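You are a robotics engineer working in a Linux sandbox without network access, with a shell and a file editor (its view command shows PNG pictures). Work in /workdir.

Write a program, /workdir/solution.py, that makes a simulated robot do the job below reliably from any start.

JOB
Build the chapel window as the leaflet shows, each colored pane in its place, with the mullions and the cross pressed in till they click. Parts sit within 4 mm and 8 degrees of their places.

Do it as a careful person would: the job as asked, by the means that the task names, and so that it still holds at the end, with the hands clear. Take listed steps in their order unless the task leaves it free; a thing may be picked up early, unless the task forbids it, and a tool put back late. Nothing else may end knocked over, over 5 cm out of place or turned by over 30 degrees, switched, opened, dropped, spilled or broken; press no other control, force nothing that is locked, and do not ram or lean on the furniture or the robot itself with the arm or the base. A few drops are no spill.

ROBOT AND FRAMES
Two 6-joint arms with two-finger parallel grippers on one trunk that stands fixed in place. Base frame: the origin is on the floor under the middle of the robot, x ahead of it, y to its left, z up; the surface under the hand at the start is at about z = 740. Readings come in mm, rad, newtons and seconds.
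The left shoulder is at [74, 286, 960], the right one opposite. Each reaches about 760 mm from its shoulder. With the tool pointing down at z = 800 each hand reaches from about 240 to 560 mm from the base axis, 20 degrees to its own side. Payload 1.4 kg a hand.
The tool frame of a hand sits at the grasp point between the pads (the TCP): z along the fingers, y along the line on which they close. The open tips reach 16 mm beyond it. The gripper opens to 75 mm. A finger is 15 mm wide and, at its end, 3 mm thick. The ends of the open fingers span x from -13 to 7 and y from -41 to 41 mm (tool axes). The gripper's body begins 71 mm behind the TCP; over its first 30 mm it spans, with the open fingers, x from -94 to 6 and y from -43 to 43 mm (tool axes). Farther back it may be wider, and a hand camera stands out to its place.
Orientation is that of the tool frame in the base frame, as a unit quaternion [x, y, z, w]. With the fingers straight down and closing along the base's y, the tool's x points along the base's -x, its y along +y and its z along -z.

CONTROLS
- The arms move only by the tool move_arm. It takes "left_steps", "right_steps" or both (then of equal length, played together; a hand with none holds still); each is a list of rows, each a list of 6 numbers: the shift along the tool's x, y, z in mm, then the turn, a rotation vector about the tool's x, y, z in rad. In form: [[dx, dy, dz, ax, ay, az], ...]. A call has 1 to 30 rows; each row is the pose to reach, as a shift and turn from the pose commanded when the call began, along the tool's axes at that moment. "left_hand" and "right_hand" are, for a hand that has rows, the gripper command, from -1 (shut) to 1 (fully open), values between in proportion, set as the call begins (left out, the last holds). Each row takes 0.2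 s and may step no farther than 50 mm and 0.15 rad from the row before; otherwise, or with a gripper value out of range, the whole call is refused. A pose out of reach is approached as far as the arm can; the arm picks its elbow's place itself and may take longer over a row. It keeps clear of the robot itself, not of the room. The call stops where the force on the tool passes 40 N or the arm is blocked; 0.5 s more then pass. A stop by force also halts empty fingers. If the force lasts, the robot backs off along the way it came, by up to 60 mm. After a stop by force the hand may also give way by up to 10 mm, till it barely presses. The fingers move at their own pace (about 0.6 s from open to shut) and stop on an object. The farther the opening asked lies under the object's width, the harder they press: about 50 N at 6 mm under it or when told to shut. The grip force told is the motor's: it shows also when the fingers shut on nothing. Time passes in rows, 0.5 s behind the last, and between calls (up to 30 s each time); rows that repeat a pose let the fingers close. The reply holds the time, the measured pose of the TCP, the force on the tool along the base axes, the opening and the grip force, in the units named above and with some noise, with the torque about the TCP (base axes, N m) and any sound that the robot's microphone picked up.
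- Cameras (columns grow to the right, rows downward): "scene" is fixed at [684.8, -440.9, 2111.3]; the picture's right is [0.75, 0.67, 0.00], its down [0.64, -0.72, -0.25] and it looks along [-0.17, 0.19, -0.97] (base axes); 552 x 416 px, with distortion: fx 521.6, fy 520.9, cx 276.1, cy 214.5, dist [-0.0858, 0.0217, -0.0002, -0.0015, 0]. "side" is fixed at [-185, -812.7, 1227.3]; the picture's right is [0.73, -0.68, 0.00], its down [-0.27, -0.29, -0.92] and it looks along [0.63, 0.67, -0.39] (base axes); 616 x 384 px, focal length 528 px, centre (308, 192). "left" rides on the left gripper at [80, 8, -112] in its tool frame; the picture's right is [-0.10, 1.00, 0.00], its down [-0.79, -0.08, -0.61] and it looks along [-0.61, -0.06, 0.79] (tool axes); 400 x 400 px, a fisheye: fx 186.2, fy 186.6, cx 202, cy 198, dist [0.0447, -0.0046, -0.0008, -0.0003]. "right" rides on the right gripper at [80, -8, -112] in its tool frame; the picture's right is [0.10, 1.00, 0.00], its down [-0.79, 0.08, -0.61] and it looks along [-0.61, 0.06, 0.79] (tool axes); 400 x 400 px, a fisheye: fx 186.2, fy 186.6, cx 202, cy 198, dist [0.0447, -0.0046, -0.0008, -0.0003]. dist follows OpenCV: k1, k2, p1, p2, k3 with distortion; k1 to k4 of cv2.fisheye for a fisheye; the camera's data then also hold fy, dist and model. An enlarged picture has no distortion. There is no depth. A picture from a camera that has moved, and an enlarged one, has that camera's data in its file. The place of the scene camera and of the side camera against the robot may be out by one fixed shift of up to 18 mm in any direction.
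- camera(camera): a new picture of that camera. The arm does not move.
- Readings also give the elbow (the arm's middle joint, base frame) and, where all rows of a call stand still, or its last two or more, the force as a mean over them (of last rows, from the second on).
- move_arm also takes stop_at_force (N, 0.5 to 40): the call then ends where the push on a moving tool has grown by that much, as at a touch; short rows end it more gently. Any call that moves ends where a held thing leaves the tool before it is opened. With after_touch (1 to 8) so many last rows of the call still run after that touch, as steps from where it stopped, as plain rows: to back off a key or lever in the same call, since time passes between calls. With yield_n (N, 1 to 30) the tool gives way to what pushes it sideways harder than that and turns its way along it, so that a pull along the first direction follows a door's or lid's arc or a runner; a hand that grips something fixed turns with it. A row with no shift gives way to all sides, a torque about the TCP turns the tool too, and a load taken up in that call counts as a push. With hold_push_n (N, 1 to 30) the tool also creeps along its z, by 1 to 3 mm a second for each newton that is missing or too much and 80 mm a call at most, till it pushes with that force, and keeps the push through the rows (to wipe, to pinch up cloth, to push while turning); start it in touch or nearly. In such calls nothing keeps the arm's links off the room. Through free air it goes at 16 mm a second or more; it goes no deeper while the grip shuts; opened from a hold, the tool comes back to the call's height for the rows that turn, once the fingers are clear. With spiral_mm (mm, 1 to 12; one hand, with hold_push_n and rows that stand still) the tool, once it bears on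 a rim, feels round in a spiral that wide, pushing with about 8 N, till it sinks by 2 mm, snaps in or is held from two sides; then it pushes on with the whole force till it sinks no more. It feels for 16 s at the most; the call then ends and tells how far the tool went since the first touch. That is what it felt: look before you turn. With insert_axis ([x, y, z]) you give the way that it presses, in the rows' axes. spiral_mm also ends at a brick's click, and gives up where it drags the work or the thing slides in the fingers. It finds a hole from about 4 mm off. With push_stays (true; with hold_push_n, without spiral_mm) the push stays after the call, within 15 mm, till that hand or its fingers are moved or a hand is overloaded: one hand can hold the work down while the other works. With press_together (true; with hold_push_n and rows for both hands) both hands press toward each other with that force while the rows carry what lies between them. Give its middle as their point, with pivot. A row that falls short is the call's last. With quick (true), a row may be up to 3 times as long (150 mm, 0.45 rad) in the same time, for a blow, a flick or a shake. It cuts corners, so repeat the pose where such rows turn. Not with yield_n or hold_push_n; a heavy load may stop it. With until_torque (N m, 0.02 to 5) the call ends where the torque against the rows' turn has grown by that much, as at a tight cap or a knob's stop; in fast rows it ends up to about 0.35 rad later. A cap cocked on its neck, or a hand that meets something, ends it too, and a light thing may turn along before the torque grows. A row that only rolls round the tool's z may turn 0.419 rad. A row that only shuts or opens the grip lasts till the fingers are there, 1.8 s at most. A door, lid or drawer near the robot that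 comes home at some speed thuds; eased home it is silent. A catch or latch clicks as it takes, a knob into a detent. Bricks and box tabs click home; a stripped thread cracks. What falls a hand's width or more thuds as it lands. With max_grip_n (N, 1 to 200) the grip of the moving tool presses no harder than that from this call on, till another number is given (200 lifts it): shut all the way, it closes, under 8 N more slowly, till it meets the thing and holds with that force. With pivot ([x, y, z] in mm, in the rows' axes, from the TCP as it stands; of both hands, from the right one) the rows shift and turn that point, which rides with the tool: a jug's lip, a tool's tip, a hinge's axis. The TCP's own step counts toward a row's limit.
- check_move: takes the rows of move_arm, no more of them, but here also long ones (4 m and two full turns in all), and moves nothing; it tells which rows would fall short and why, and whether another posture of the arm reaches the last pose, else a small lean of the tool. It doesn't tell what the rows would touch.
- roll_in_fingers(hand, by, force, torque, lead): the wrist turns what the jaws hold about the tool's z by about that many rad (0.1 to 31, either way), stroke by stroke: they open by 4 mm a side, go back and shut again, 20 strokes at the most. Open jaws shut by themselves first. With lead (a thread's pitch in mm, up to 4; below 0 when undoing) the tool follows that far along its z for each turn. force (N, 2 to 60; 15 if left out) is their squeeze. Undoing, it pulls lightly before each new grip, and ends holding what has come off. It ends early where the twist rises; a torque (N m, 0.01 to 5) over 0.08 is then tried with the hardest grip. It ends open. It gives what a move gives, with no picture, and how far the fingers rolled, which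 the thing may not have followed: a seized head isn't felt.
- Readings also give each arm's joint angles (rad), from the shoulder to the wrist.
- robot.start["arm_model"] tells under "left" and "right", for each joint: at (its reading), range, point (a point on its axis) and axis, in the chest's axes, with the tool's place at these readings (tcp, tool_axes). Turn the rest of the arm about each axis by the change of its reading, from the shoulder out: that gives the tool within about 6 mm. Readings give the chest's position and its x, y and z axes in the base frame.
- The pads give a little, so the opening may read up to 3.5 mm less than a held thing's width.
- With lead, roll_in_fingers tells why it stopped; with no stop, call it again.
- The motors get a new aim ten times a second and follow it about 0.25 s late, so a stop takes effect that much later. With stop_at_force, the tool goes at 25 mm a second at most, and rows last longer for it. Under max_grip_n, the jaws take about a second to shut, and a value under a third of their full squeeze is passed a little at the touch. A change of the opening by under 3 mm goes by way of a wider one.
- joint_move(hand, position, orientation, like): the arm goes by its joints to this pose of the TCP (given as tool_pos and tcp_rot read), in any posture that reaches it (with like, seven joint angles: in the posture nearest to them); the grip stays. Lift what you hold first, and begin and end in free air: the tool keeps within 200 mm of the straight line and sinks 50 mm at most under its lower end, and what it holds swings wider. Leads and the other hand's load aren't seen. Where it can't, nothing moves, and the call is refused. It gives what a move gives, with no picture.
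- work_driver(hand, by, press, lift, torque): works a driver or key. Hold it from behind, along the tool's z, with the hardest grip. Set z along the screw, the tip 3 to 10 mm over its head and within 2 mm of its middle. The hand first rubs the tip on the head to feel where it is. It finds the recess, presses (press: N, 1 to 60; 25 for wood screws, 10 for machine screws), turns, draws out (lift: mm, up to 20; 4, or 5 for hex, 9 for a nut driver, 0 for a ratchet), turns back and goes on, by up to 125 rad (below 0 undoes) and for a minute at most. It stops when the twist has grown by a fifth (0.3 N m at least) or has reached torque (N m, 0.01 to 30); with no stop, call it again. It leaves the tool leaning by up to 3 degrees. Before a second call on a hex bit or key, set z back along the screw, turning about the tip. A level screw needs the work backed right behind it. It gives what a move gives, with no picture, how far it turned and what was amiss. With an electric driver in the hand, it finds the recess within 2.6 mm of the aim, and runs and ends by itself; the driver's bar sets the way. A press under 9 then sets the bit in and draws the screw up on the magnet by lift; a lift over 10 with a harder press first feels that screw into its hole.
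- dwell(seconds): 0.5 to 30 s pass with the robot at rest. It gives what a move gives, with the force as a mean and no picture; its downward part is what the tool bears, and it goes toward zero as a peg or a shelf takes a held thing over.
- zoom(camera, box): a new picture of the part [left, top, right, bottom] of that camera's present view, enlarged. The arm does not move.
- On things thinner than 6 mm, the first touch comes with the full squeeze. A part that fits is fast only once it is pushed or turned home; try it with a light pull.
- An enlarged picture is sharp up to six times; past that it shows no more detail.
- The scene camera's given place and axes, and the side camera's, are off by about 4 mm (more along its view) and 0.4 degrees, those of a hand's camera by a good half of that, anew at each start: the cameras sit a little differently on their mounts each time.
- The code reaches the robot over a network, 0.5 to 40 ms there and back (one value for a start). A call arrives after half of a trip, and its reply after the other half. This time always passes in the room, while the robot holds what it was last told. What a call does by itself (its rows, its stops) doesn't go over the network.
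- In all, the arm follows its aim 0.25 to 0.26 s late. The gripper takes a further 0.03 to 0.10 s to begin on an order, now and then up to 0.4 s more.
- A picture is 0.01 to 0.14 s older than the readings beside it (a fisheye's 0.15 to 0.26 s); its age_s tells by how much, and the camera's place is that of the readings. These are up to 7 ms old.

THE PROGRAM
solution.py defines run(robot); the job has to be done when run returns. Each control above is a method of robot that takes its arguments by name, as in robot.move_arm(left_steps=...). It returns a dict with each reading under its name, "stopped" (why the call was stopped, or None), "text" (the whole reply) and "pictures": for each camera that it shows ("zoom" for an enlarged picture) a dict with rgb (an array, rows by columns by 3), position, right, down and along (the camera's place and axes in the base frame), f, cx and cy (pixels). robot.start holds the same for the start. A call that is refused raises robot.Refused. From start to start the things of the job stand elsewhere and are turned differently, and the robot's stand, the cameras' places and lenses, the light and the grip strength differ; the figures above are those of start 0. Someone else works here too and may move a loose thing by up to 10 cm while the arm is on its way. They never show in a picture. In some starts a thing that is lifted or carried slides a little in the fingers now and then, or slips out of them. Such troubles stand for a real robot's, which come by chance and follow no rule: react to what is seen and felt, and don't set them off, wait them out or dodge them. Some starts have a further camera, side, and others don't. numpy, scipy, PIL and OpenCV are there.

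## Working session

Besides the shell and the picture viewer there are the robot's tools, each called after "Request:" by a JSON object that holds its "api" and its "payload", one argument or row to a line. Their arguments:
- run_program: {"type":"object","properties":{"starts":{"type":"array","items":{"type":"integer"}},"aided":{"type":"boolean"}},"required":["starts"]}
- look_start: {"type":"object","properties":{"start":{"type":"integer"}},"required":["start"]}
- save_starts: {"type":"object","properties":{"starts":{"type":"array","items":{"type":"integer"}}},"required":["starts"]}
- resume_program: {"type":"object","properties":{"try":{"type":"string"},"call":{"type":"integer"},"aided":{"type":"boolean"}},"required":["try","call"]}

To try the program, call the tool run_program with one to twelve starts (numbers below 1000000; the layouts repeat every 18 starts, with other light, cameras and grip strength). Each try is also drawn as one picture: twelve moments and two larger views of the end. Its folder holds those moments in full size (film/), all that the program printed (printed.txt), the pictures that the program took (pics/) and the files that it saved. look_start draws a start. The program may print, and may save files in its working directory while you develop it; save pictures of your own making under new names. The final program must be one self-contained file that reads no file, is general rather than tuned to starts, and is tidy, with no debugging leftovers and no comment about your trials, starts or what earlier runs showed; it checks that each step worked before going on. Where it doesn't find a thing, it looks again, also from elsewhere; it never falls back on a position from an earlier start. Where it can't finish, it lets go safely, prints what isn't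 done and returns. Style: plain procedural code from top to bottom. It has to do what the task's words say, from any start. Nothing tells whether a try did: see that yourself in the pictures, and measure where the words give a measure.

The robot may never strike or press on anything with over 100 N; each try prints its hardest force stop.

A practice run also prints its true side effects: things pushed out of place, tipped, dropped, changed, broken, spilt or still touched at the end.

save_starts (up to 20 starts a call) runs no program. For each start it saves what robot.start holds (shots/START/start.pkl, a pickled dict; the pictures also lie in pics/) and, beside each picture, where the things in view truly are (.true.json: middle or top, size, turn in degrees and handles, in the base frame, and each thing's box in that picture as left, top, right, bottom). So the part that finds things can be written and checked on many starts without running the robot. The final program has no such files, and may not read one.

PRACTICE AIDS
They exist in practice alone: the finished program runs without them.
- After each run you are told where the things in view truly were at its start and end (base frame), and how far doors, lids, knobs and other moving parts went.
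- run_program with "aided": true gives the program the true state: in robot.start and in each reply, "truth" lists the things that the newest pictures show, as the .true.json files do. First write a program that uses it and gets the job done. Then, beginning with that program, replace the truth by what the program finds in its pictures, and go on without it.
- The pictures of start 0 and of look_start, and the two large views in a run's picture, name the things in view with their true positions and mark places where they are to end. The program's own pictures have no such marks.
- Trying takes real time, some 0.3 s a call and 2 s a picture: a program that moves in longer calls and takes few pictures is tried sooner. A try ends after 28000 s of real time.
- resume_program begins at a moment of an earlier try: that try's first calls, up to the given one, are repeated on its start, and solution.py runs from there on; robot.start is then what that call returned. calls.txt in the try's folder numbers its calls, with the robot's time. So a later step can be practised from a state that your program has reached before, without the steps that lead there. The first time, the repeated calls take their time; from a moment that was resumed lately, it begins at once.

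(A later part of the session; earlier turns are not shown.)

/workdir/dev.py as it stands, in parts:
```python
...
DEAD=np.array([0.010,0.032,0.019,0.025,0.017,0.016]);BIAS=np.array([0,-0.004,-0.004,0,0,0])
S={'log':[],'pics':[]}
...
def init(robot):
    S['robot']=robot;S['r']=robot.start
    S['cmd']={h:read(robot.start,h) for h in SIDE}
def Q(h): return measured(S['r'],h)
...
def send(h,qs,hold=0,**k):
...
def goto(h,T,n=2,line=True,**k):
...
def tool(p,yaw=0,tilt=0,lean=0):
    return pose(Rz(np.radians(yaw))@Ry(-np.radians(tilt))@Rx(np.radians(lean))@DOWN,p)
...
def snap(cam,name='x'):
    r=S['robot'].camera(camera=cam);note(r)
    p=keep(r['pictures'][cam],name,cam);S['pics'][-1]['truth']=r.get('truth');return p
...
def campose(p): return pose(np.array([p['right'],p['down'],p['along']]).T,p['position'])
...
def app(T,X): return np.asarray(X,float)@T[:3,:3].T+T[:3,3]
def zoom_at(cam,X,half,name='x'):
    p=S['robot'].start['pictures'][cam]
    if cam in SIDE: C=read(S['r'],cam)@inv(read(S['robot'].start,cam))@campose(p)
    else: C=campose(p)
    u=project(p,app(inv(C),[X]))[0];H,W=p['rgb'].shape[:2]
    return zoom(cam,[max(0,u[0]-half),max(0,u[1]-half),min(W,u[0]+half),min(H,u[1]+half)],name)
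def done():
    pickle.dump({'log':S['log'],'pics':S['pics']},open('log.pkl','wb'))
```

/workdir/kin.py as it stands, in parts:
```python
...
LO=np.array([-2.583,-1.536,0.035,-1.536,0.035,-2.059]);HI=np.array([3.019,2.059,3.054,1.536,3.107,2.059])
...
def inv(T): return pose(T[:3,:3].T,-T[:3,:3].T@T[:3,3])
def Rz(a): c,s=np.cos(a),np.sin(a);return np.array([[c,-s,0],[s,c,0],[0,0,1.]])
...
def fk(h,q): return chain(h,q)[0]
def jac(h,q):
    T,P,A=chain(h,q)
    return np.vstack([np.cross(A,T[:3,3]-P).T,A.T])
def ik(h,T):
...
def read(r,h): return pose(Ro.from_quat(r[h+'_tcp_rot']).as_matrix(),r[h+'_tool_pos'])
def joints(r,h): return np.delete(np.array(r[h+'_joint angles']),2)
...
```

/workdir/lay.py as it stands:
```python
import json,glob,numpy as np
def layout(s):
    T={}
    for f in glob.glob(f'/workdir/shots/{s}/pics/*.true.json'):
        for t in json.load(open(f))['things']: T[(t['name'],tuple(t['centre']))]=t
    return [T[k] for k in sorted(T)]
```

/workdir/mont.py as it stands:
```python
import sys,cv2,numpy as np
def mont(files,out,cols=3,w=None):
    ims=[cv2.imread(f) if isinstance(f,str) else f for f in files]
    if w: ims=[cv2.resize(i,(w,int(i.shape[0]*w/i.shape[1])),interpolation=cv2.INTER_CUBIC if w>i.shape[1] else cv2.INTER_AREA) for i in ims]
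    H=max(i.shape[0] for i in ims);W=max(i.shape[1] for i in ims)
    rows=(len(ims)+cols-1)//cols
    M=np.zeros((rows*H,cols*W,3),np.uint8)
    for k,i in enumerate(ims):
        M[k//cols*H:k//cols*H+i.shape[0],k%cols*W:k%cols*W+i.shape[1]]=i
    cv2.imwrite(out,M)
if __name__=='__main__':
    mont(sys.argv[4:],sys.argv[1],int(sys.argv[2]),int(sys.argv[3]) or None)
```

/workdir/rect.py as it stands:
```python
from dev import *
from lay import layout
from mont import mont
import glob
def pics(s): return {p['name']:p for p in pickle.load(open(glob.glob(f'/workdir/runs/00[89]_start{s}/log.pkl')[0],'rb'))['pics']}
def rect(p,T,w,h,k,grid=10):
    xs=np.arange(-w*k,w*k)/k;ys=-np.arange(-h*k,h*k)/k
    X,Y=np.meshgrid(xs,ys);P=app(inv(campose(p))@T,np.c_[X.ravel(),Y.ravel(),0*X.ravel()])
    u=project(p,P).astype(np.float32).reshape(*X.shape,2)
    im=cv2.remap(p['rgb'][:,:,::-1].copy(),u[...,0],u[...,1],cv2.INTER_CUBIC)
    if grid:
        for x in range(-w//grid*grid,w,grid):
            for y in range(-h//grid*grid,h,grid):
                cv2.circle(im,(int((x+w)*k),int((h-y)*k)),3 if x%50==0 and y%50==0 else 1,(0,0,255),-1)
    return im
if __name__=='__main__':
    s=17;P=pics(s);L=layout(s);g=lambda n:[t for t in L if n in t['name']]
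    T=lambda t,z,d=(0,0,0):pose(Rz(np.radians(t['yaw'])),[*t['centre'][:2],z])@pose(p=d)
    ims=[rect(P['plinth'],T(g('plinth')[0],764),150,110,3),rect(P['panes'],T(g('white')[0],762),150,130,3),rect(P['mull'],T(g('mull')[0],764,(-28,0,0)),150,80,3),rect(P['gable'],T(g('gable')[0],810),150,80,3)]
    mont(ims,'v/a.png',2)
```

View /workdir/v/a.png

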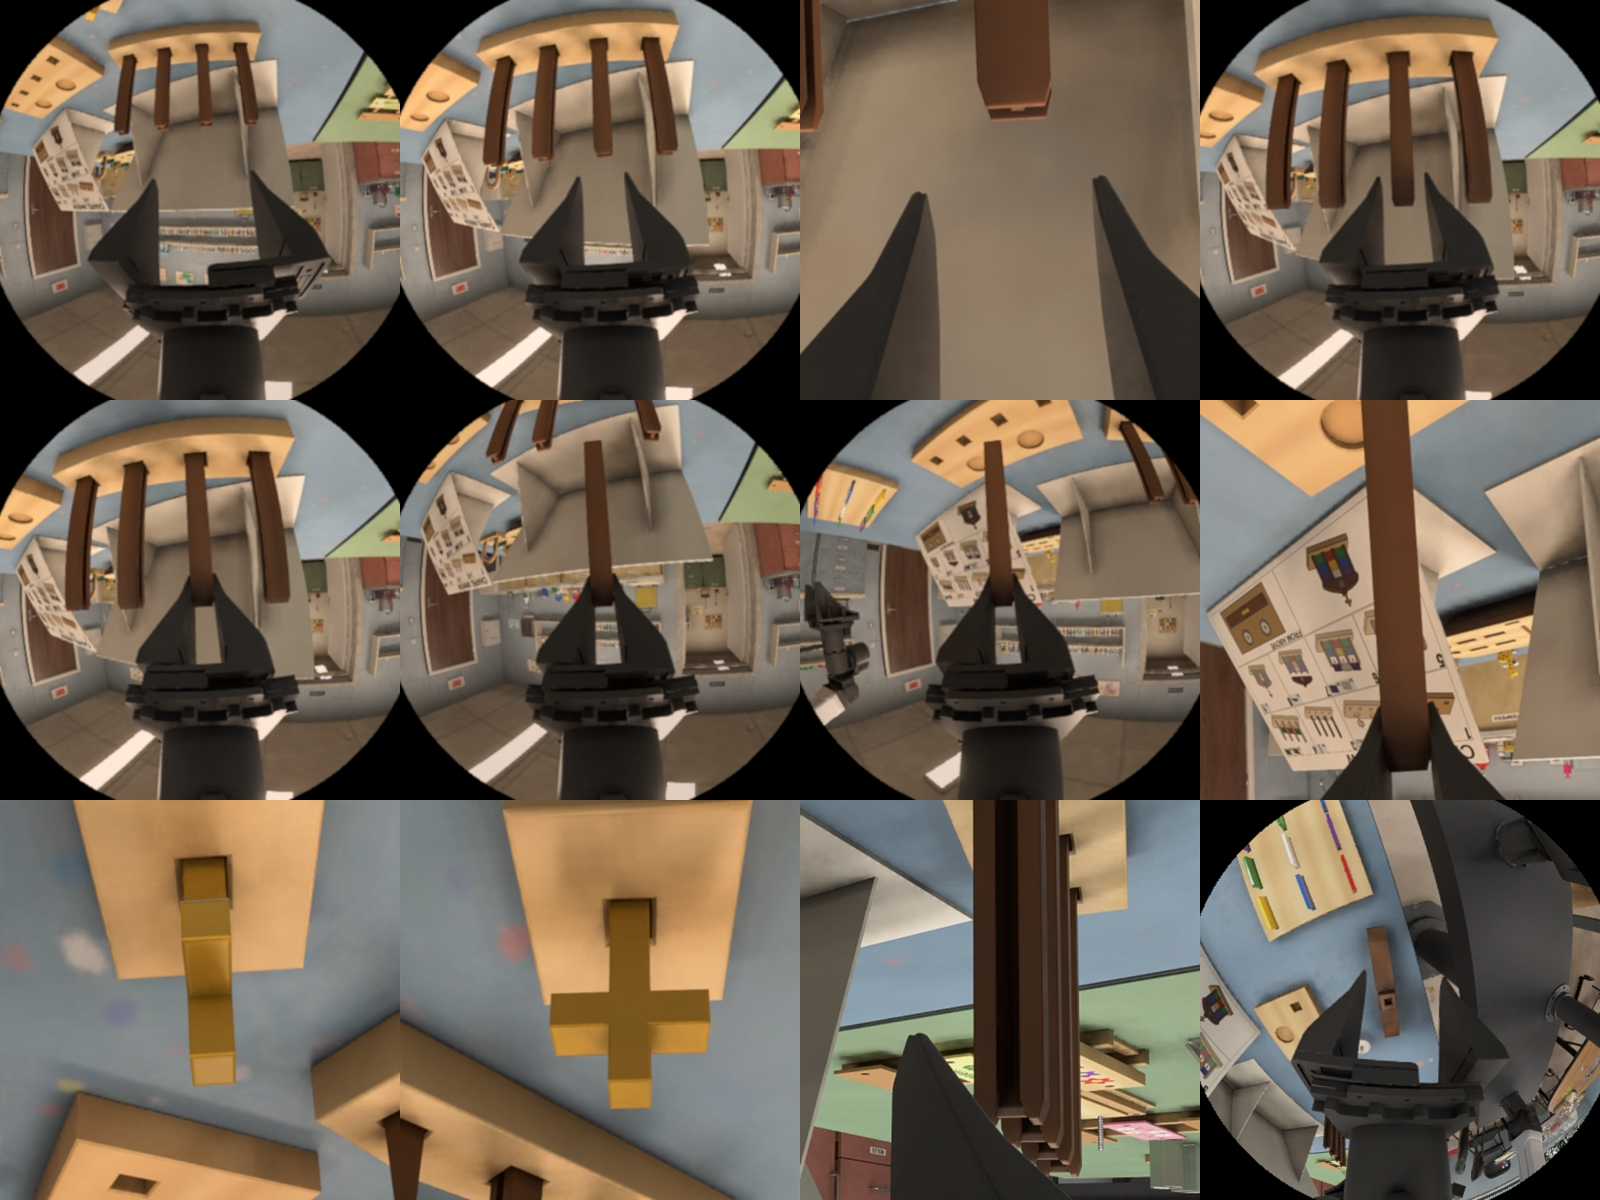

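```bash
mkdir -p /workdir/src && cd /workdir && cat > src/p1_arm.py <<'EOF'
"""Build the chapel window: tea lights, mullions, three rows of panes, gable, cross.

Every part is found in the pictures by fitting a model of its edges. The camera on the hand then
guides the hand to the part and the part to its place. Lengths are in mm, angles in rad, and
poses are 4 x 4 matrices in the base frame.
"""
import itertools

import cv2
import numpy as np
from scipy.spatial import ConvexHull
from scipy.spatial.transform import Rotation

X, Y, Z = 0, 1, 2
DEG = np.pi / 180
TABLE = 740.0


# ---------------------------------------------------------------- poses

def shift(x=0.0, y=0.0, z=0.0):
    x, y, z = np.broadcast_arrays(x, y, z)
    pose = np.tile(np.eye(4), x.shape + (1, 1))
    pose[..., :3, 3] = np.stack([x, y, z], -1)
    return pose


def turn(axis, angle):
    i, j = (axis + 1) % 3, (axis + 2) % 3
    pose = np.tile(np.eye(4), np.shape(angle) + (1, 1))
    pose[..., i, i] = pose[..., j, j] = np.cos(angle)
    pose[..., j, i] = np.sin(angle)
    pose[..., i, j] = -np.sin(angle)
    return pose


def inverse(pose):
    return np.linalg.inv(pose)


def apply(pose, points):
    return np.asarray(points, float) @ pose[..., :3, :3].swapaxes(-1, -2) + pose[..., None, :3, 3]


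def from_step(step):
    """The pose for a shift and a rotation vector."""
    pose = shift(*step[:3])
    pose[:3, :3] = Rotation.from_rotvec(step[3:]).as_matrix()
    return pose


def step_between(first, second):
    """Shift and rotation vector from one pose to another, along the axes of the first."""
    pose = inverse(first) @ second
    return np.concatenate([pose[..., :3, 3], Rotation.from_matrix(pose[..., :3, :3]).as_rotvec()], -1)


def length(vectors):
    return np.linalg.norm(vectors, axis=-1)


def unit(vectors):
    return vectors / (length(vectors)[..., None] + 1e-12)


def heading(pose):
    return np.arctan2(pose[1, 0], pose[0, 0])


def on_table(x, y, yaw):
    return shift(x, y, TABLE) @ turn(Z, yaw)


# ---------------------------------------------------------------- the arms' geometry

SIDE = {"left": 1.0, "right": -1.0}
OTHER = {"left": "right", "right": "left"}
LOWEST = np.array([-2.583, -1.536, 0.035, -1.536, 0.035, -2.059])
HIGHEST = np.array([3.019, 2.059, 3.054, 1.536, 3.107, 2.059])
DOWN = turn(Y, np.pi)
WRIST = np.array([-44.0, 0.0, -166.3])


def links(hand, joints):
    """The frames of the six joints and of the tool."""
    s, q = SIDE[hand], np.moveaxis(joints, -1, 0)
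    steps = [shift(60, 300 * s, 960) @ turn(Z, -s * q[0]),
             shift(x=20) @ turn(Y, q[1]),
             shift(z=264) @ turn(Y, q[2] - np.pi / 2),
             shift(245, 0, 60) @ turn(Y, q[3] - np.pi / 2),
             shift(z=-74) @ turn(X, s * (q[4] - np.pi / 2)),
             turn(Z, s * q[5]),
             DOWN @ shift(*-WRIST)]
    return list(itertools.accumulate(steps, np.matmul))


def tool_at(hand, joints):
    return links(hand, joints)[-1]


def jacobian(hand, joints, point):
    """How a point that rides on the tool shifts and turns with each joint."""
    s, frames = SIDE[hand], links(hand, joints)
    axes = np.array([f[:3, k] for f, k in zip(frames, (Z, Y, Y, Y, X, Z))])
    axes *= np.array([-s, 1, 1, 1, s, s])[:, None]
    origins = np.array([f[:3, 3] for f in frames[:6]])
    return np.vstack([np.cross(axes, point - origins).T, axes.T])


def joints_for(hand, pose):
    """The joint angles for a tool pose, NaN where it is out of reach."""
    s = SIDE[hand]
    wrist = apply(pose, [WRIST])[..., 0, :] - [60, 300 * s, 960]
    swing = np.arctan2(wrist[..., 1], wrist[..., 0])
    local = turn(Z, -swing) @ pose
    pitch = np.arctan2(-local[..., 2, 2], local[..., 0, 2])
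    out = length(wrist[..., :2]) - 20 - 74 * np.cos(pitch)
    up = wrist[..., 2] + 74 * np.sin(pitch)
    forearm = np.hypot(245, 60)
    cosine = (out ** 2 + up ** 2 - 264 ** 2 - forearm ** 2) / (2 * 264 * forearm)
    bend = np.arccos(np.where(abs(cosine) <= 1, cosine, np.nan))
    shoulder = np.arctan2(out, up) - np.arctan2(forearm * np.sin(bend), 264 + forearm * cosine)
    elbow = bend + np.arctan2(60, 245)
    rest = turn(Y, np.pi / 2 - pitch) @ local @ DOWN
    return np.stack([-s * swing, shoulder, elbow, pitch - shoulder - elbow + np.pi / 2,
                     np.pi / 2 + s * np.arctan2(-rest[..., 1, 2], rest[..., 2, 2]),
                     s * np.arctan2(-rest[..., 0, 1], rest[..., 0, 0])], -1)


def leeway(joints):
    """The least angle left to a joint's end, a stretched elbow or a folded wrist."""
    room = np.minimum(joints - LOWEST, HIGHEST - joints).min(-1)
    room = np.minimum(room, 0.5 * (joints[..., 2] - 0.5))
    return np.nan_to_num(np.minimum(room, 1.25 - abs(joints[..., 4] - np.pi / 2)), nan=-1.0)
EOF
cat > t1.py <<'EOF'
exec(open('src/p1_arm.py').read())
import kin
from lay import layout
np.set_printoptions(precision=3,suppress=True,linewidth=200)
q=np.array([.3,.8,1.2,.4,1.1,-1.3])
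for h in SIDE: print(abs(tool_at(h,q)-kin.fk(h,q)).max(),abs(joints_for(h,tool_at(h,q))-q).max(),abs(jacobian(h,q,tool_at(h,q)[:3,3])-kin.jac(h,q)).max())
ts=np.arange(-60,95,5)
def rng(ok):
    if not ok.any(): return '   -   '
    return '%3d..%-3d'%(ts[ok].min(),ts[ok].max())
def feas(h,P,yaws,zs,m=0.1):
    out=np.zeros(len(ts),bool)
    for y in yaws:
        ok=np.ones(len(ts),bool)
        for z in zs:
            T=P@shift(z=z)@turn(Z,y)@turn(Y,-ts*DEG)@DOWN
            ok&=leeway(joints_for(h,T))>m
        out|=ok
    return out
E=[np.pi/2,-np.pi/2];F=[0,np.pi]
for s in range(18):
    L=layout(s);g=lambda n:[t for t in L if n in t['name']]
    P=lambda t:on_table(*t['centre'][:2],t['yaw']*DEG)
    pl=P(g('plinth')[0]);W=P(g('white')[0])
    print(s,int(g('plinth')[0]['yaw']))
    for h in ('right','left'):
        for nm,ys in(('edge',E),('face',F)):
            print('  ',h[0],nm,'put',*[rng(feas(h,pl@shift(x,-28),ys,(165,200))) for x in(-64,0,64)],'pick',*[rng(feas(h,W@shift(x,y),ys,(38,90))) for x,y in((-75,-70),(0,0),(75,70),(-75,70))])
EOF
python3 t1.py
```

```text
1.4210854715202004e-14 4.440892098500626e-16 2.842170943040401e-14
1.4210854715202004e-14 4.440892098500626e-16 2.842170943040401e-14
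0 -91
   r edge put  25..90   10..90    5..85  pick -40..30  -30..60  -15..70  -20..60 
   r face put  25..80  -50..70  -60..65  pick -60..40  -60..65  -60..65  -60..50 
   l edge put  20..90   30..90   45..90  pick    -       -       -       -   
   l face put  20..70   35..85   45..90  pick  50..90     -       -     75..90 
1 54
   r edge put -60..65  -60..65     -    pick -25..60  -15..65    0..70    0..70 
   r face put  10..85   25..90   40..90  pick -60..65  -60..50  -60..65  -60..65 
   l edge put  35..90   30..90   35..90  pick  60..80     -       -       -   
   l face put    -       -       -    pick  45..90     -       -       -   
2 -95
   r edge put  40..85   20..90   10..90  pick -20..60  -10..65    5..75    5..75 
   r face put  35..90   20..90   10..75  pick -60..65  -60..50  -60..65  -60..65 
   l edge put   5..85   15..90   25..90  pick  55..70     -       -       -   
   l face put -60..65  -60..70   25..75  pick  35..90   70..90     -     70..90 
3 -91
   r edge put  80..90   60..90   45..90  pick -15..65   -5..70   15..75   15..80 
   r face put  70..90   60..90   50..90  pick -60..65  -60..60     -    -45..60 
   l edge put  10..85   10..85   15..90  pick -55..70     -       -     60..90 
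   l face put -60..60  -60..65  -60..65  pick  25..85   50..90     -     50..90 
4 -91
   r edge put  25..90   15..90    5..85  pick -35..50  -25..60  -15..65  -15..70 
   r face put  30..90   15..70  -60..65  pick -60..65  -60..55  -60..55  -60..65 
   l edge put  15..90   25..90   40..90  pick  40..70     -       -     65..90 
   l face put -50..70   25..80   40..90  pick  30..90   60..90     -     65..90 
5 135
   r edge put  30..90   30..90   25..90  pick -15..65   -5..70   10..75   15..75 
   r face put    -       -       -    pick -60..65  -60..55  -40..55  -55..65 
   l edge put    -    -60..65  -60..65  pick  55..75     -       -       -   
   l face put  30..90   15..85    5..85  pick  40..90     -       -       -   
6 -91
   r edge put    -     70..90   55..90  pick -10..70    5..75   20..80   25..85 
   r face put  80..90   70..90   60..90  pick -60..65  -60..65     -       -   
   l edge put  10..85   15..85   20..90  pick  40..90     -       -     75..90 
   l face put -45..-15 -60..65  -60..65  pick  35..90   75..90     -       -   
7 -95
   r edge put  15..70    5..75   -5..80  pick -35..65  -25..60  -10..65  -10..70 
   r face put  15..90    5..85   -5..75  pick -60..65  -60..60  -60..50  -60..65 
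   l edge put   0..85    5..85   15..90  pick  50..90     -       -       -   
   l face put -60..65    5..75   15..90  pick  60..90     -       -       -   
8 75
   r edge put  30..70  -45..70     -    pick -25..65  -15..65    0..70    5..75 
   r face put  25..90   35..90   50..90  pick -60..65  -60..65  -50..50  -60..65 
   l edge put  15..85   10..85   10..85  pick -50..70   65..75     -     50..90 
   l face put -60..65  -60..65  -35..30  pick  15..85   45..90     -     45..90 
9 96
   r edge put  20..90   30..90   40..90  pick -55..25  -40..35  -25..55  -25..60 
   r face put -60..65  -55..70   50..75  pick -60..55  -60..40  -60..60  -60..65 
   l edge put  45..90   30..90   15..90  pick -60..65     -       -     60..70 
   l face put  40..90   30..85   20..70  pick  20..85   45..90     -     40..90 
10 -24
   r edge put  35..90   40..90   50..90  pick -10..70    0..75   15..80   25..85 
   r face put    -       -       -    pick -60..65  -60..65     -       -   
   l edge put -40..40     -       -    pick  30..80   75..90     -     60..90 
   l face put   5..85   15..85   30..90  pick  25..90   60..90     -     65..90 
11 95
   r edge put   0..85    5..85   10..90  pick -35..70  -20..75    5..85  -10..70 
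   r face put -60..65  -60..65  -55..70  pick -60..65  -25..75    5..85  -60..65 
   l edge put  55..75   35..80   20..90  pick    -       -       -       -   
   l face put  45..90   30..90   15..90  pick  70..90     -       -     80..90 
12 -93
   r edge put  65..90   45..90   30..90  pick -25..55  -15..65    0..75   -5..70 
   r face put  55..90   45..90   30..90  pick -60..50  -60..55  -60..65  -60..60 
   l edge put   5..85   10..85   15..90  pick    -       -       -       -   
   l face put -60..65  -60..65  -60..70  pick  30..85   55..90     -     45..90 
13 -97
   r edge put  10..90    5..85    0..85  pick -35..50  -25..60  -10..65  -10..70 
   r face put  10..90    0..70  -60..65  pick -60..65  -60..50  -60..60  -60..65 
   l edge put  15..90   30..90   45..90  pick  70..90     -       -       -   
   l face put  20..70   30..80   45..90  pick    -       -       -       -   
14 99
   r edge put  20..90   25..90   35..90  pick -25..60  -15..70   10..80   -5..70 
   r face put -60..65  -60..65  -45..70  pick -60..60  -60..65  -60..65  -60..65 
   l edge put  50..90   30..90   20..90  pick    -       -       -       -   
   l face put  45..90   35..90   20..80  pick  55..90     -       -     80..90 
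15 1
   r edge put  10..80   30..75   55..70  pick -35..40  -25..60  -10..70  -15..65 
   r face put  10..90   25..90   40..90  pick -60..45  -60..55  -60..65  -60..55 
   l edge put  10..80   25..75   50..70  pick    -       -       -       -   
   l face put  10..90   20..90   35..90  pick  40..90   75..90     -     65..90 
16 -88
   r edge put  40..90   25..90   15..90  pick -25..65  -15..65    0..70    5..75 
   r face put  45..90   30..75  -60..70  pick -60..65  -60..60  -55..55  -60..65 
   l edge put  10..85   20..90   30..90  pick  50..85     -       -       -   
   l face put -60..65   20..75   30..90  pick  40..90     -       -       -   
17 -86
   r edge put  20..90   10..90    5..85  pick -40..40  -25..65   -5..75  -15..65 
   r face put  25..75  -60..65  -60..65  pick -60..55  -60..65  -60..65  -60..65 
   l edge put  15..90   30..90   45..90  pick    -       -       -       -   
   l face put  15..80   25..90   40..90  pick  40..90   70..90     -     50..90 
```

```bash
cd /workdir && python3 -c "
from rect import *
ims=[pics(s)['scene']['rgb'][:,:,::-1] for s in (0,2,5,6,7,10,11,12,15)]
mont(ims,'v/a.png',3)
"
```

```text
(no output)
```

View /workdir/v/a.png

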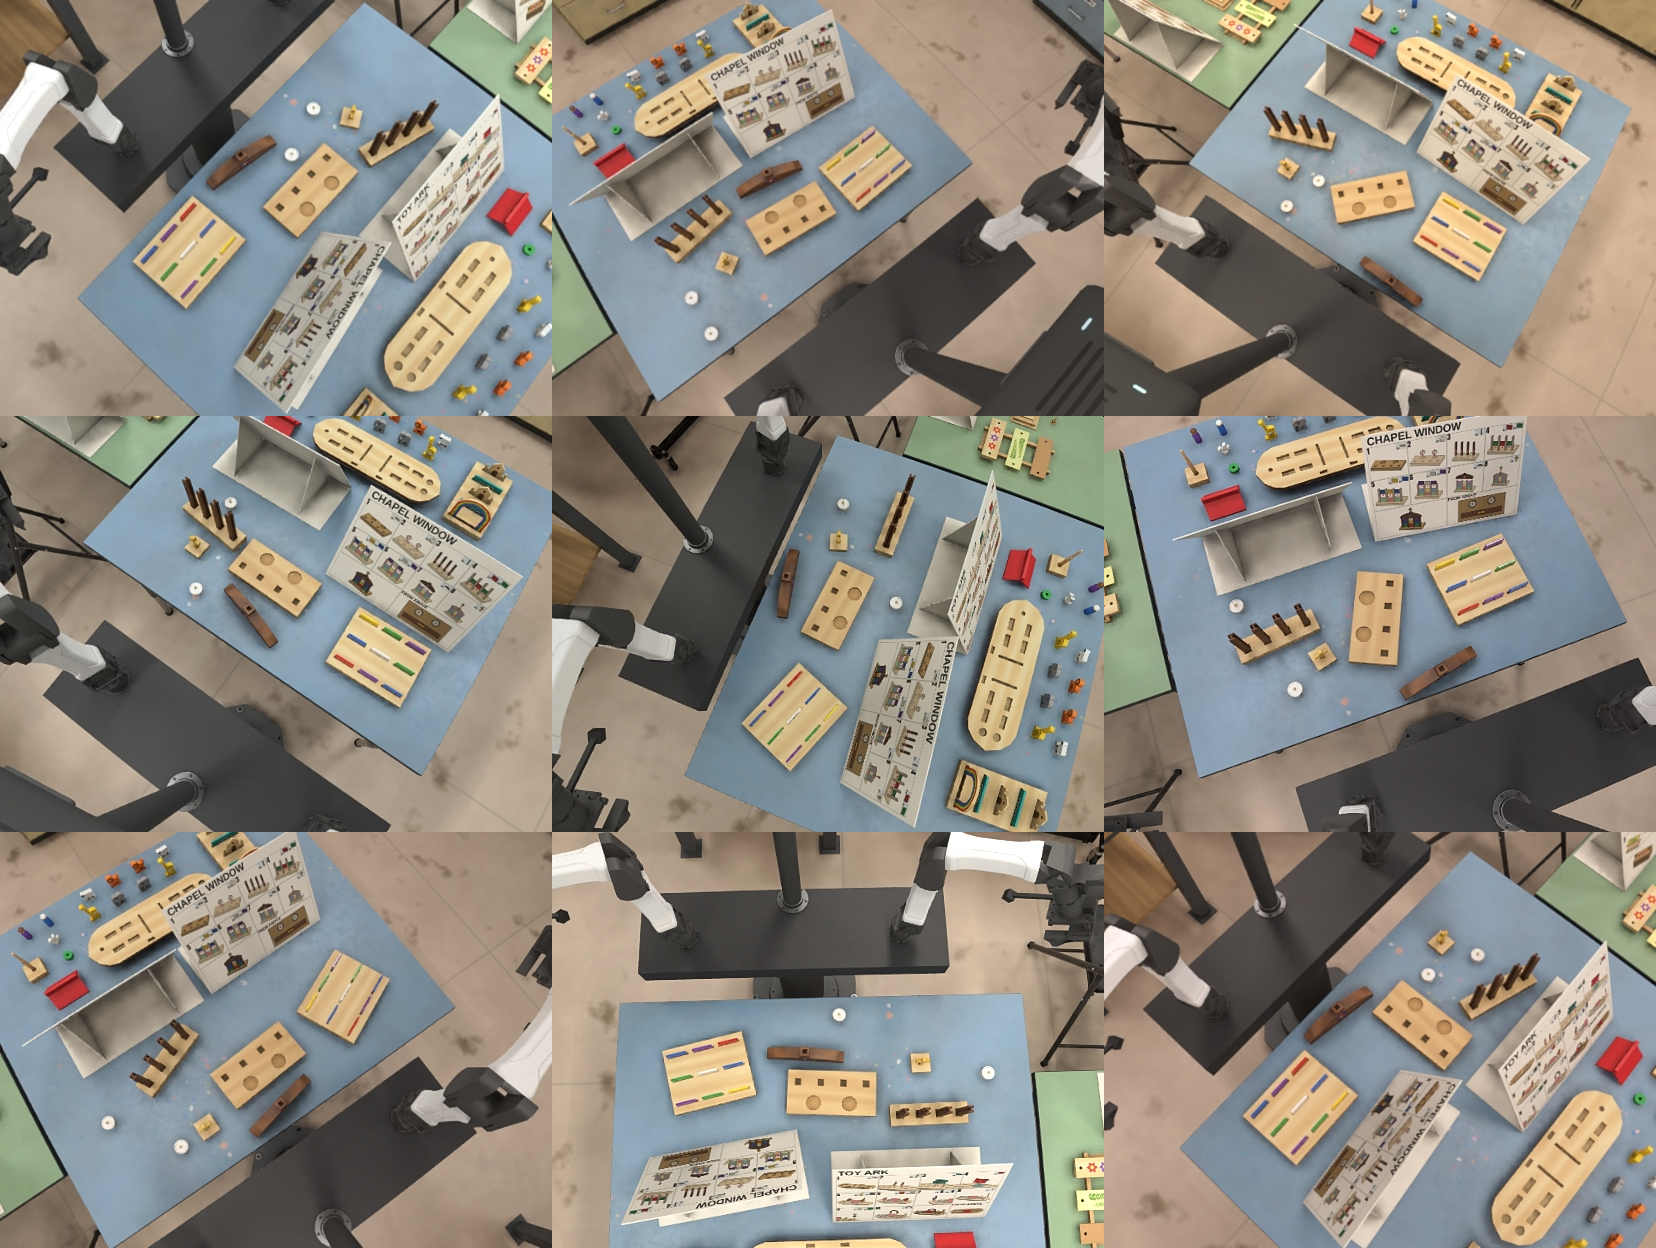

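```bash
cd /workdir && cat > solution.py <<'EOF'
import sys
sys.path.insert(0,'/workdir')
from dev import *
PARK=np.array([-1.25,0,1.3,1.2,1.57,0])
def ok(h,T):
    q=ik(h,T)
    return q is not None and (q>LO+.1).all() and (q<HI-.1).all() and q[2]>0.7 and abs(q[4]-1.57)<1.2
def run(robot):
    init(robot)
    rng=np.random.default_rng(1)
    try:
        pl=[t for t in robot.start['truth'] if 'plinth' in t['name']][0]
        c=np.array(pl['centre'],float)
        q0={h:Q(h) for h in SIDE}
        for h in SIDE: send(h,[PARK],hold=1)
        snap('scene','scene')
        for h in SIDE:
            send(h,[q0[h]],hold=1)
            snap(h,'cal')
            n=0
            while n<16:
                T=tool([c[0]+rng.uniform(-110,20),c[1]+rng.uniform(-90,60),rng.uniform(930,1000)],-SIDE[h]*20+rng.uniform(-70,70),rng.uniform(0,40),rng.uniform(-15,15))
                if not ok(h,T): continue
                C=T@inv(read(robot.start,h))@campose(robot.start['pictures'][h])
                v=app(inv(C),[c])[0];v/=np.linalg.norm(v)
                if v[2]<0.8 or v[1]>-0.2: continue
                n+=1
                goto(h,T,n=0,line=False);send(h,[ik(h,S['cmd'][h])],hold=1)
                snap(h,'cal')
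                if n<3: zoom_at(h,c+[0,0,12],55,'zoom')
            T=tool([c[0]-20,c[1],930],-SIDE[h]*20,30)
            q=ik(h,T)
            for j in range(6):
                for s in (1,-1):
                    d=np.zeros(6);d[j]=s
                    send(h,[q-d*0.09,q+d*DEAD],hold=2)
                    snap(h,'back%d%+d'%(j,s))
            send(h,[q0[h]],hold=1)
            if h=='left':
                goto(h,tool([c[0]-20,c[1]+20,930],-20,40),line=False,n=0)
                goto(h,tool([c[0]+10,c[1],830],-20,40),n=1)
                snap(h,'near')
                P=pose(Rz(np.radians(pl['yaw'])),c)
                for x in ([32,-28,12],[50,30,12]): zoom_at(h,app(P,[x])[0],36,'zoom')
                goto(h,tool([c[0]-20,c[1]+20,930],-20,40),n=0)
                send(h,[q0[h]],hold=1)
            send(h,[PARK],hold=1)
    finally: done()
EOF
```

```text
(no output)
```

Request:
{"api": "run_program", "payload": {
  "starts": [0,2,4,9],
  "aided": true
}}

```text
start 0: the program ran to its end; ended at 181 s after 170 calls; force stops 0; side effects: none; picture: runs/011_start0/film.png
truly, at the start (base frame, mm): window plinth middle [483.0, -50.0, 752.0], turned -91.0 degrees; flameless tea light middle [377.0, -8.0, 758.0], turned 123.0 degrees; flameless tea light middle [332.0, 138.0, 758.0], turned -82.0 degrees; green pane middle [354.0, -466.0, 766.0], turned -89.0 degrees; red pane middle [280.0, -317.0, 766.0], turned -89.0 degrees; green pane middle [422.0, -389.0, 766.0], turned -89.0 degrees; blue pane middle [284.0, -467.0, 766.0], turned -89.0 degrees; yellow pane middle [420.0, -314.0, 766.0], turned -89.0 degrees; blue pane middle [350.0, -316.0, 766.0], turned -89.0 degrees; purple pane middle [424.0, -464.0, 766.0], turned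 -89.0 degrees; white pane middle [352.0, -391.0, 766.0], turned -89.0 degrees; purple pane middle [282.0, -392.0, 766.0], turned -89.0 degrees; window gable middle [287.0, -115.0, 775.0], turned 79.0 degrees; grooved mullion middle [592.0, 304.0, 820.0], turned -107.0 degrees; grooved mullion middle [575.0, 250.0, 820.0], turned -107.0 degrees; grooved mullion middle [558.0, 197.0, 820.0], turned -107.0 degrees
truly, at the end (base frame, mm): window plinth middle [483.0, -50.0, 752.0], turned -91.0 degrees; flameless tea light middle [377.0, -8.0, 758.0], turned 123.0 degrees; flameless tea light middle [332.0, 138.0, 758.0], turned -82.0 degrees; green pane middle [354.0, -466.0, 766.0], turned -89.0 degrees; red pane middle [280.0, -317.0, 766.0], turned -89.0 degrees; green pane middle [422.0, -389.0, 766.0], turned -89.0 degrees; blue pane middle [284.0, -467.0, 766.0], turned -89.0 degrees; yellow pane middle [420.0, -314.0, 766.0], turned -89.0 degrees; blue pane middle [350.0, -316.0, 766.0], turned -89.0 degrees; purple pane middle [424.0, -464.0, 766.0], turned -89.0 degrees; white pane middle [352.0, -391.0, 766.0], turned -89.0 degrees; purple pane middle [282.0, -392.0, 766.0], turned -89.0 degrees; window gable middle [287.0, -115.0, 775.0], turned 79.0 degrees; grooved mullion middle [592.0, 304.0, 820.0], turned -107.0 degrees; grooved mullion middle [575.0, 250.0, 820.0], turned -107.0 degrees; grooved mullion middle [558.0, 197.0, 820.0], turned -107.0 degrees

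start 2: the program ran to its end; ended at 182 s after 169 calls; force stops 0; side effects: none; picture: runs/011_start2/film.png
truly, at the start (base frame, mm): window plinth middle [467.0, 19.0, 752.0], turned -95.0 degrees; flameless tea light middle [444.0, 393.0, 758.0], turned 16.0 degrees; flameless tea light middle [326.0, 401.0, 758.0], turned -99.0 degrees; green pane middle [465.0, -346.0, 766.0], turned -87.0 degrees; red pane middle [386.0, -201.0, 766.0], turned -87.0 degrees; green pane middle [530.0, -267.0, 766.0], turned -87.0 degrees; blue pane middle [395.0, -350.0, 766.0], turned -87.0 degrees; yellow pane middle [526.0, -192.0, 766.0], turned -87.0 degrees; blue pane middle [456.0, -196.0, 766.0], turned -87.0 degrees; purple pane middle [535.0, -342.0, 766.0], turned -87.0 degrees; white pane middle [460.0, -271.0, 766.0], turned -87.0 degrees; purple pane middle [390.0, -275.0, 766.0], turned -87.0 degrees; window gable middle [614.0, -1.0, 775.0], turned 80.0 degrees; grooved mullion middle [591.0, 352.0, 820.0], turned -82.0 degrees; grooved mullion middle [599.0, 297.0, 820.0], turned -82.0 degrees; grooved mullion middle [607.0, 241.0, 820.0], turned -82.0 degrees
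truly, at the end (base frame, mm): window plinth middle [467.0, 19.0, 752.0], turned -95.0 degrees; flameless tea light middle [444.0, 393.0, 758.0], turned 16.0 degrees; flameless tea light middle [326.0, 401.0, 758.0], turned -99.0 degrees; green pane middle [465.0, -346.0, 766.0], turned -87.0 degrees; red pane middle [386.0, -201.0, 766.0], turned -87.0 degrees; green pane middle [530.0, -267.0, 766.0], turned -87.0 degrees; blue pane middle [395.0, -350.0, 766.0], turned -87.0 degrees; yellow pane middle [526.0, -192.0, 766.0], turned -87.0 degrees; blue pane middle [456.0, -196.0, 766.0], turned -87.0 degrees; purple pane middle [535.0, -342.0, 766.0], turned -87.0 degrees; white pane middle [460.0, -271.0, 766.0], turned -87.0 degrees; purple pane middle [390.0, -275.0, 766.0], turned -87.0 degrees; window gable middle [614.0, -1.0, 775.0], turned 80.0 degrees; grooved mullion middle [591.0, 352.0, 820.0], turned -82.0 degrees; grooved mullion middle [599.0, 297.0, 820.0], turned -82.0 degrees; grooved mullion middle [607.0, 241.0, 820.0], turned -82.0 degrees

start 4: the program ran to its end; ended at 175 s after 168 calls; force stops 0; side effects: none; picture: runs/011_start4/film.png
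truly, at the start (base frame, mm): window plinth middle [478.0, -26.0, 752.0], turned -91.0 degrees; flameless tea light middle [441.0, 302.0, 758.0], turned 136.0 degrees; flameless tea light middle [455.0, 159.0, 758.0], turned 121.0 degrees; green pane middle [363.0, -372.0, 766.0], turned -97.0 degrees; red pane middle [312.0, -215.0, 766.0], turned -97.0 degrees; green pane middle [442.0, -306.0, 766.0], turned -97.0 degrees; blue pane middle [294.0, -364.0, 766.0], turned -97.0 degrees; yellow pane middle [451.0, -231.0, 766.0], turned -97.0 degrees; blue pane middle [381.0, -223.0, 766.0], turned -97.0 degrees; purple pane middle [433.0, -380.0, 766.0], turned -97.0 degrees; white pane middle [372.0, -298.0, 766.0], turned -97.0 degrees; purple pane middle [303.0, -289.0, 766.0], turned -97.0 degrees; window gable middle [266.0, -7.0, 775.0], turned 87.0 degrees; grooved mullion middle [538.0, 365.0, 820.0], turned -86.0 degrees; grooved mullion middle [542.0, 309.0, 820.0], turned -86.0 degrees; grooved mullion middle [546.0, 253.0, 820.0], turned -86.0 degrees
truly, at the end (base frame, mm): window plinth middle [478.0, -26.0, 752.0], turned -91.0 degrees; flameless tea light middle [441.0, 302.0, 758.0], turned 136.0 degrees; flameless tea light middle [455.0, 159.0, 758.0], turned 121.0 degrees; green pane middle [363.0, -372.0, 766.0], turned -97.0 degrees; red pane middle [312.0, -215.0, 766.0], turned -97.0 degrees; green pane middle [442.0, -306.0, 766.0], turned -97.0 degrees; blue pane middle [294.0, -364.0, 766.0], turned -97.0 degrees; yellow pane middle [451.0, -231.0, 766.0], turned -97.0 degrees; blue pane middle [381.0, -223.0, 766.0], turned -97.0 degrees; purple pane middle [433.0, -380.0, 766.0], turned -97.0 degrees; white pane middle [372.0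, -298.0, 766.0], turned -97.0 degrees; purple pane middle [303.0, -289.0, 766.0], turned -97.0 degrees; window gable middle [266.0, -7.0, 775.0], turned 87.0 degrees; grooved mullion middle [538.0, 365.0, 820.0], turned -86.0 degrees; grooved mullion middle [542.0, 309.0, 820.0], turned -86.0 degrees; grooved mullion middle [546.0, 253.0, 820.0], turned -86.0 degrees

start 9: the program ran to its end; ended at 177 s after 167 calls; force stops 0; side effects: none; picture: runs/011_start9/film.png
truly, at the start (base frame, mm): window plinth middle [463.0, 4.0, 752.0], turned 96.0 degrees; flameless tea light middle [341.0, 385.0, 758.0], turned -79.0 degrees; flameless tea light middle [538.0, 305.0, 758.0], turned 66.0 degrees; green pane middle [289.0, -372.0, 766.0], turned -92.0 degrees; red pane middle [226.0, -219.0, 766.0], turned -92.0 degrees; green pane middle [362.0, -300.0, 766.0], turned -92.0 degrees; blue pane middle [219.0, -369.0, 766.0], turned -92.0 degrees; yellow pane middle [365.0, -225.0, 766.0], turned -92.0 degrees; blue pane middle [295.0, -222.0, 766.0], turned -92.0 degrees; purple pane middle [359.0, -375.0, 766.0], turned -92.0 degrees; white pane middle [292.0, -297.0, 766.0], turned -92.0 degrees; purple pane middle [222.0, -294.0, 766.0], turned -92.0 degrees; window gable middle [274.0, -36.0, 775.0], turned -91.0 degrees; grooved mullion middle [451.0, 372.0, 820.0], turned -87.0 degrees; grooved mullion middle [454.0, 316.0, 820.0], turned -87.0 degrees; grooved mullion middle [456.0, 260.0, 820.0], turned -87.0 degrees
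truly, at the end (base frame, mm): window plinth middle [463.0, 4.0, 752.0], turned 96.0 degrees; flameless tea light middle [341.0, 385.0, 758.0], turned -79.0 degrees; flameless tea light middle [538.0, 305.0, 758.0], turned 66.0 degrees; green pane middle [289.0, -372.0, 766.0], turned -92.0 degrees; red pane middle [226.0, -219.0, 766.0], turned -92.0 degrees; green pane middle [362.0, -300.0, 766.0], turned -92.0 degrees; blue pane middle [219.0, -369.0, 766.0], turned -92.0 degrees; yellow pane middle [365.0, -225.0, 766.0], turned -92.0 degrees; blue pane middle [295.0, -222.0, 766.0], turned -92.0 degrees; purple pane middle [359.0, -375.0, 766.0], turned -92.0 degrees; white pane middle [292.0, -297.0, 766.0], turned -92.0 degrees; purple pane middle [222.0, -294.0, 766.0], turned -92.0 degrees; window gable middle [274.0, -36.0, 775.0], turned -91.0 degrees; grooved mullion middle [451.0, 372.0, 820.0], turned -87.0 degrees; grooved mullion middle [454.0, 316.0, 820.0], turned -87.0 degrees; grooved mullion middle [456.0, 260.0, 820.0], turned -87.0 degrees
```

```bash
cd /workdir && python3 mont.py v/a.png 4 400 $(ls runs/011_start0/z_*near* runs/011_start0/z_3[34]_zoom* runs/011_start0/z_03* runs/011_start9/z_*near* runs/011_start9/z_3[34]_zoom* runs/011_start9/z_03*  runs/011_start2/z_0[1267]*); ls runs/011_start0 | tr '\n' ' '
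```

```text
calls.txt film film.png log.pkl pics printed.txt solution.py z_00_scene.png z_01_cal.png z_02_cal.png z_03_zoom.png z_04_cal.png z_05_zoom.png z_06_cal.png z_07_cal.png z_08_cal.png z_09_cal.png z_10_cal.png z_11_cal.png z_12_cal.png z_13_cal.png z_14_cal.png z_15_cal.png z_16_cal.png z_17_cal.png z_18_cal.png z_19_cal.png z_20_back0+1.png z_21_back0-1.png z_22_back1+1.png z_23_back1-1.png z_24_back2+1.png z_25_back2-1.png z_26_back3+1.png z_27_back3-1.png z_28_back4+1.png z_29_back4-1.png z_30_back5+1.png z_31_back5-1.png z_32_near.png z_33_zoom.png z_34_zoom.png z_35_cal.png z_36_cal.png z_37_zoom.png z_38_cal.png z_39_zoom.png z_40_cal.png z_41_cal.png z_42_cal.png z_43_cal.png z_44_cal.png z_45_cal.png z_46_cal.png z_47_cal.png z_48_cal.png z_49_cal.png z_50_cal.png z_51_cal.png z_52_cal.png z_53_cal.png z_54_back0+1.png z_55_back0-1.png z_56_back1+1.png z_57_back1-1.png z_58_back2+1.png z_59_back2-1.png z_60_back3+1.png z_61_back3-1.png z_62_back4+1.png z_63_back4-1.png z_64_back5+1.png z_65_back5-1.png 
```

View /workdir/v/a.png

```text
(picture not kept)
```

```bash
cd /workdir && python3 mont.py v/b.png 3 520 runs/010_start0/z_1[3-9]*.png runs/010_start0/z_20*.png runs/007_start0/z_17_Rtop.png
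```

```text
(no output)
```

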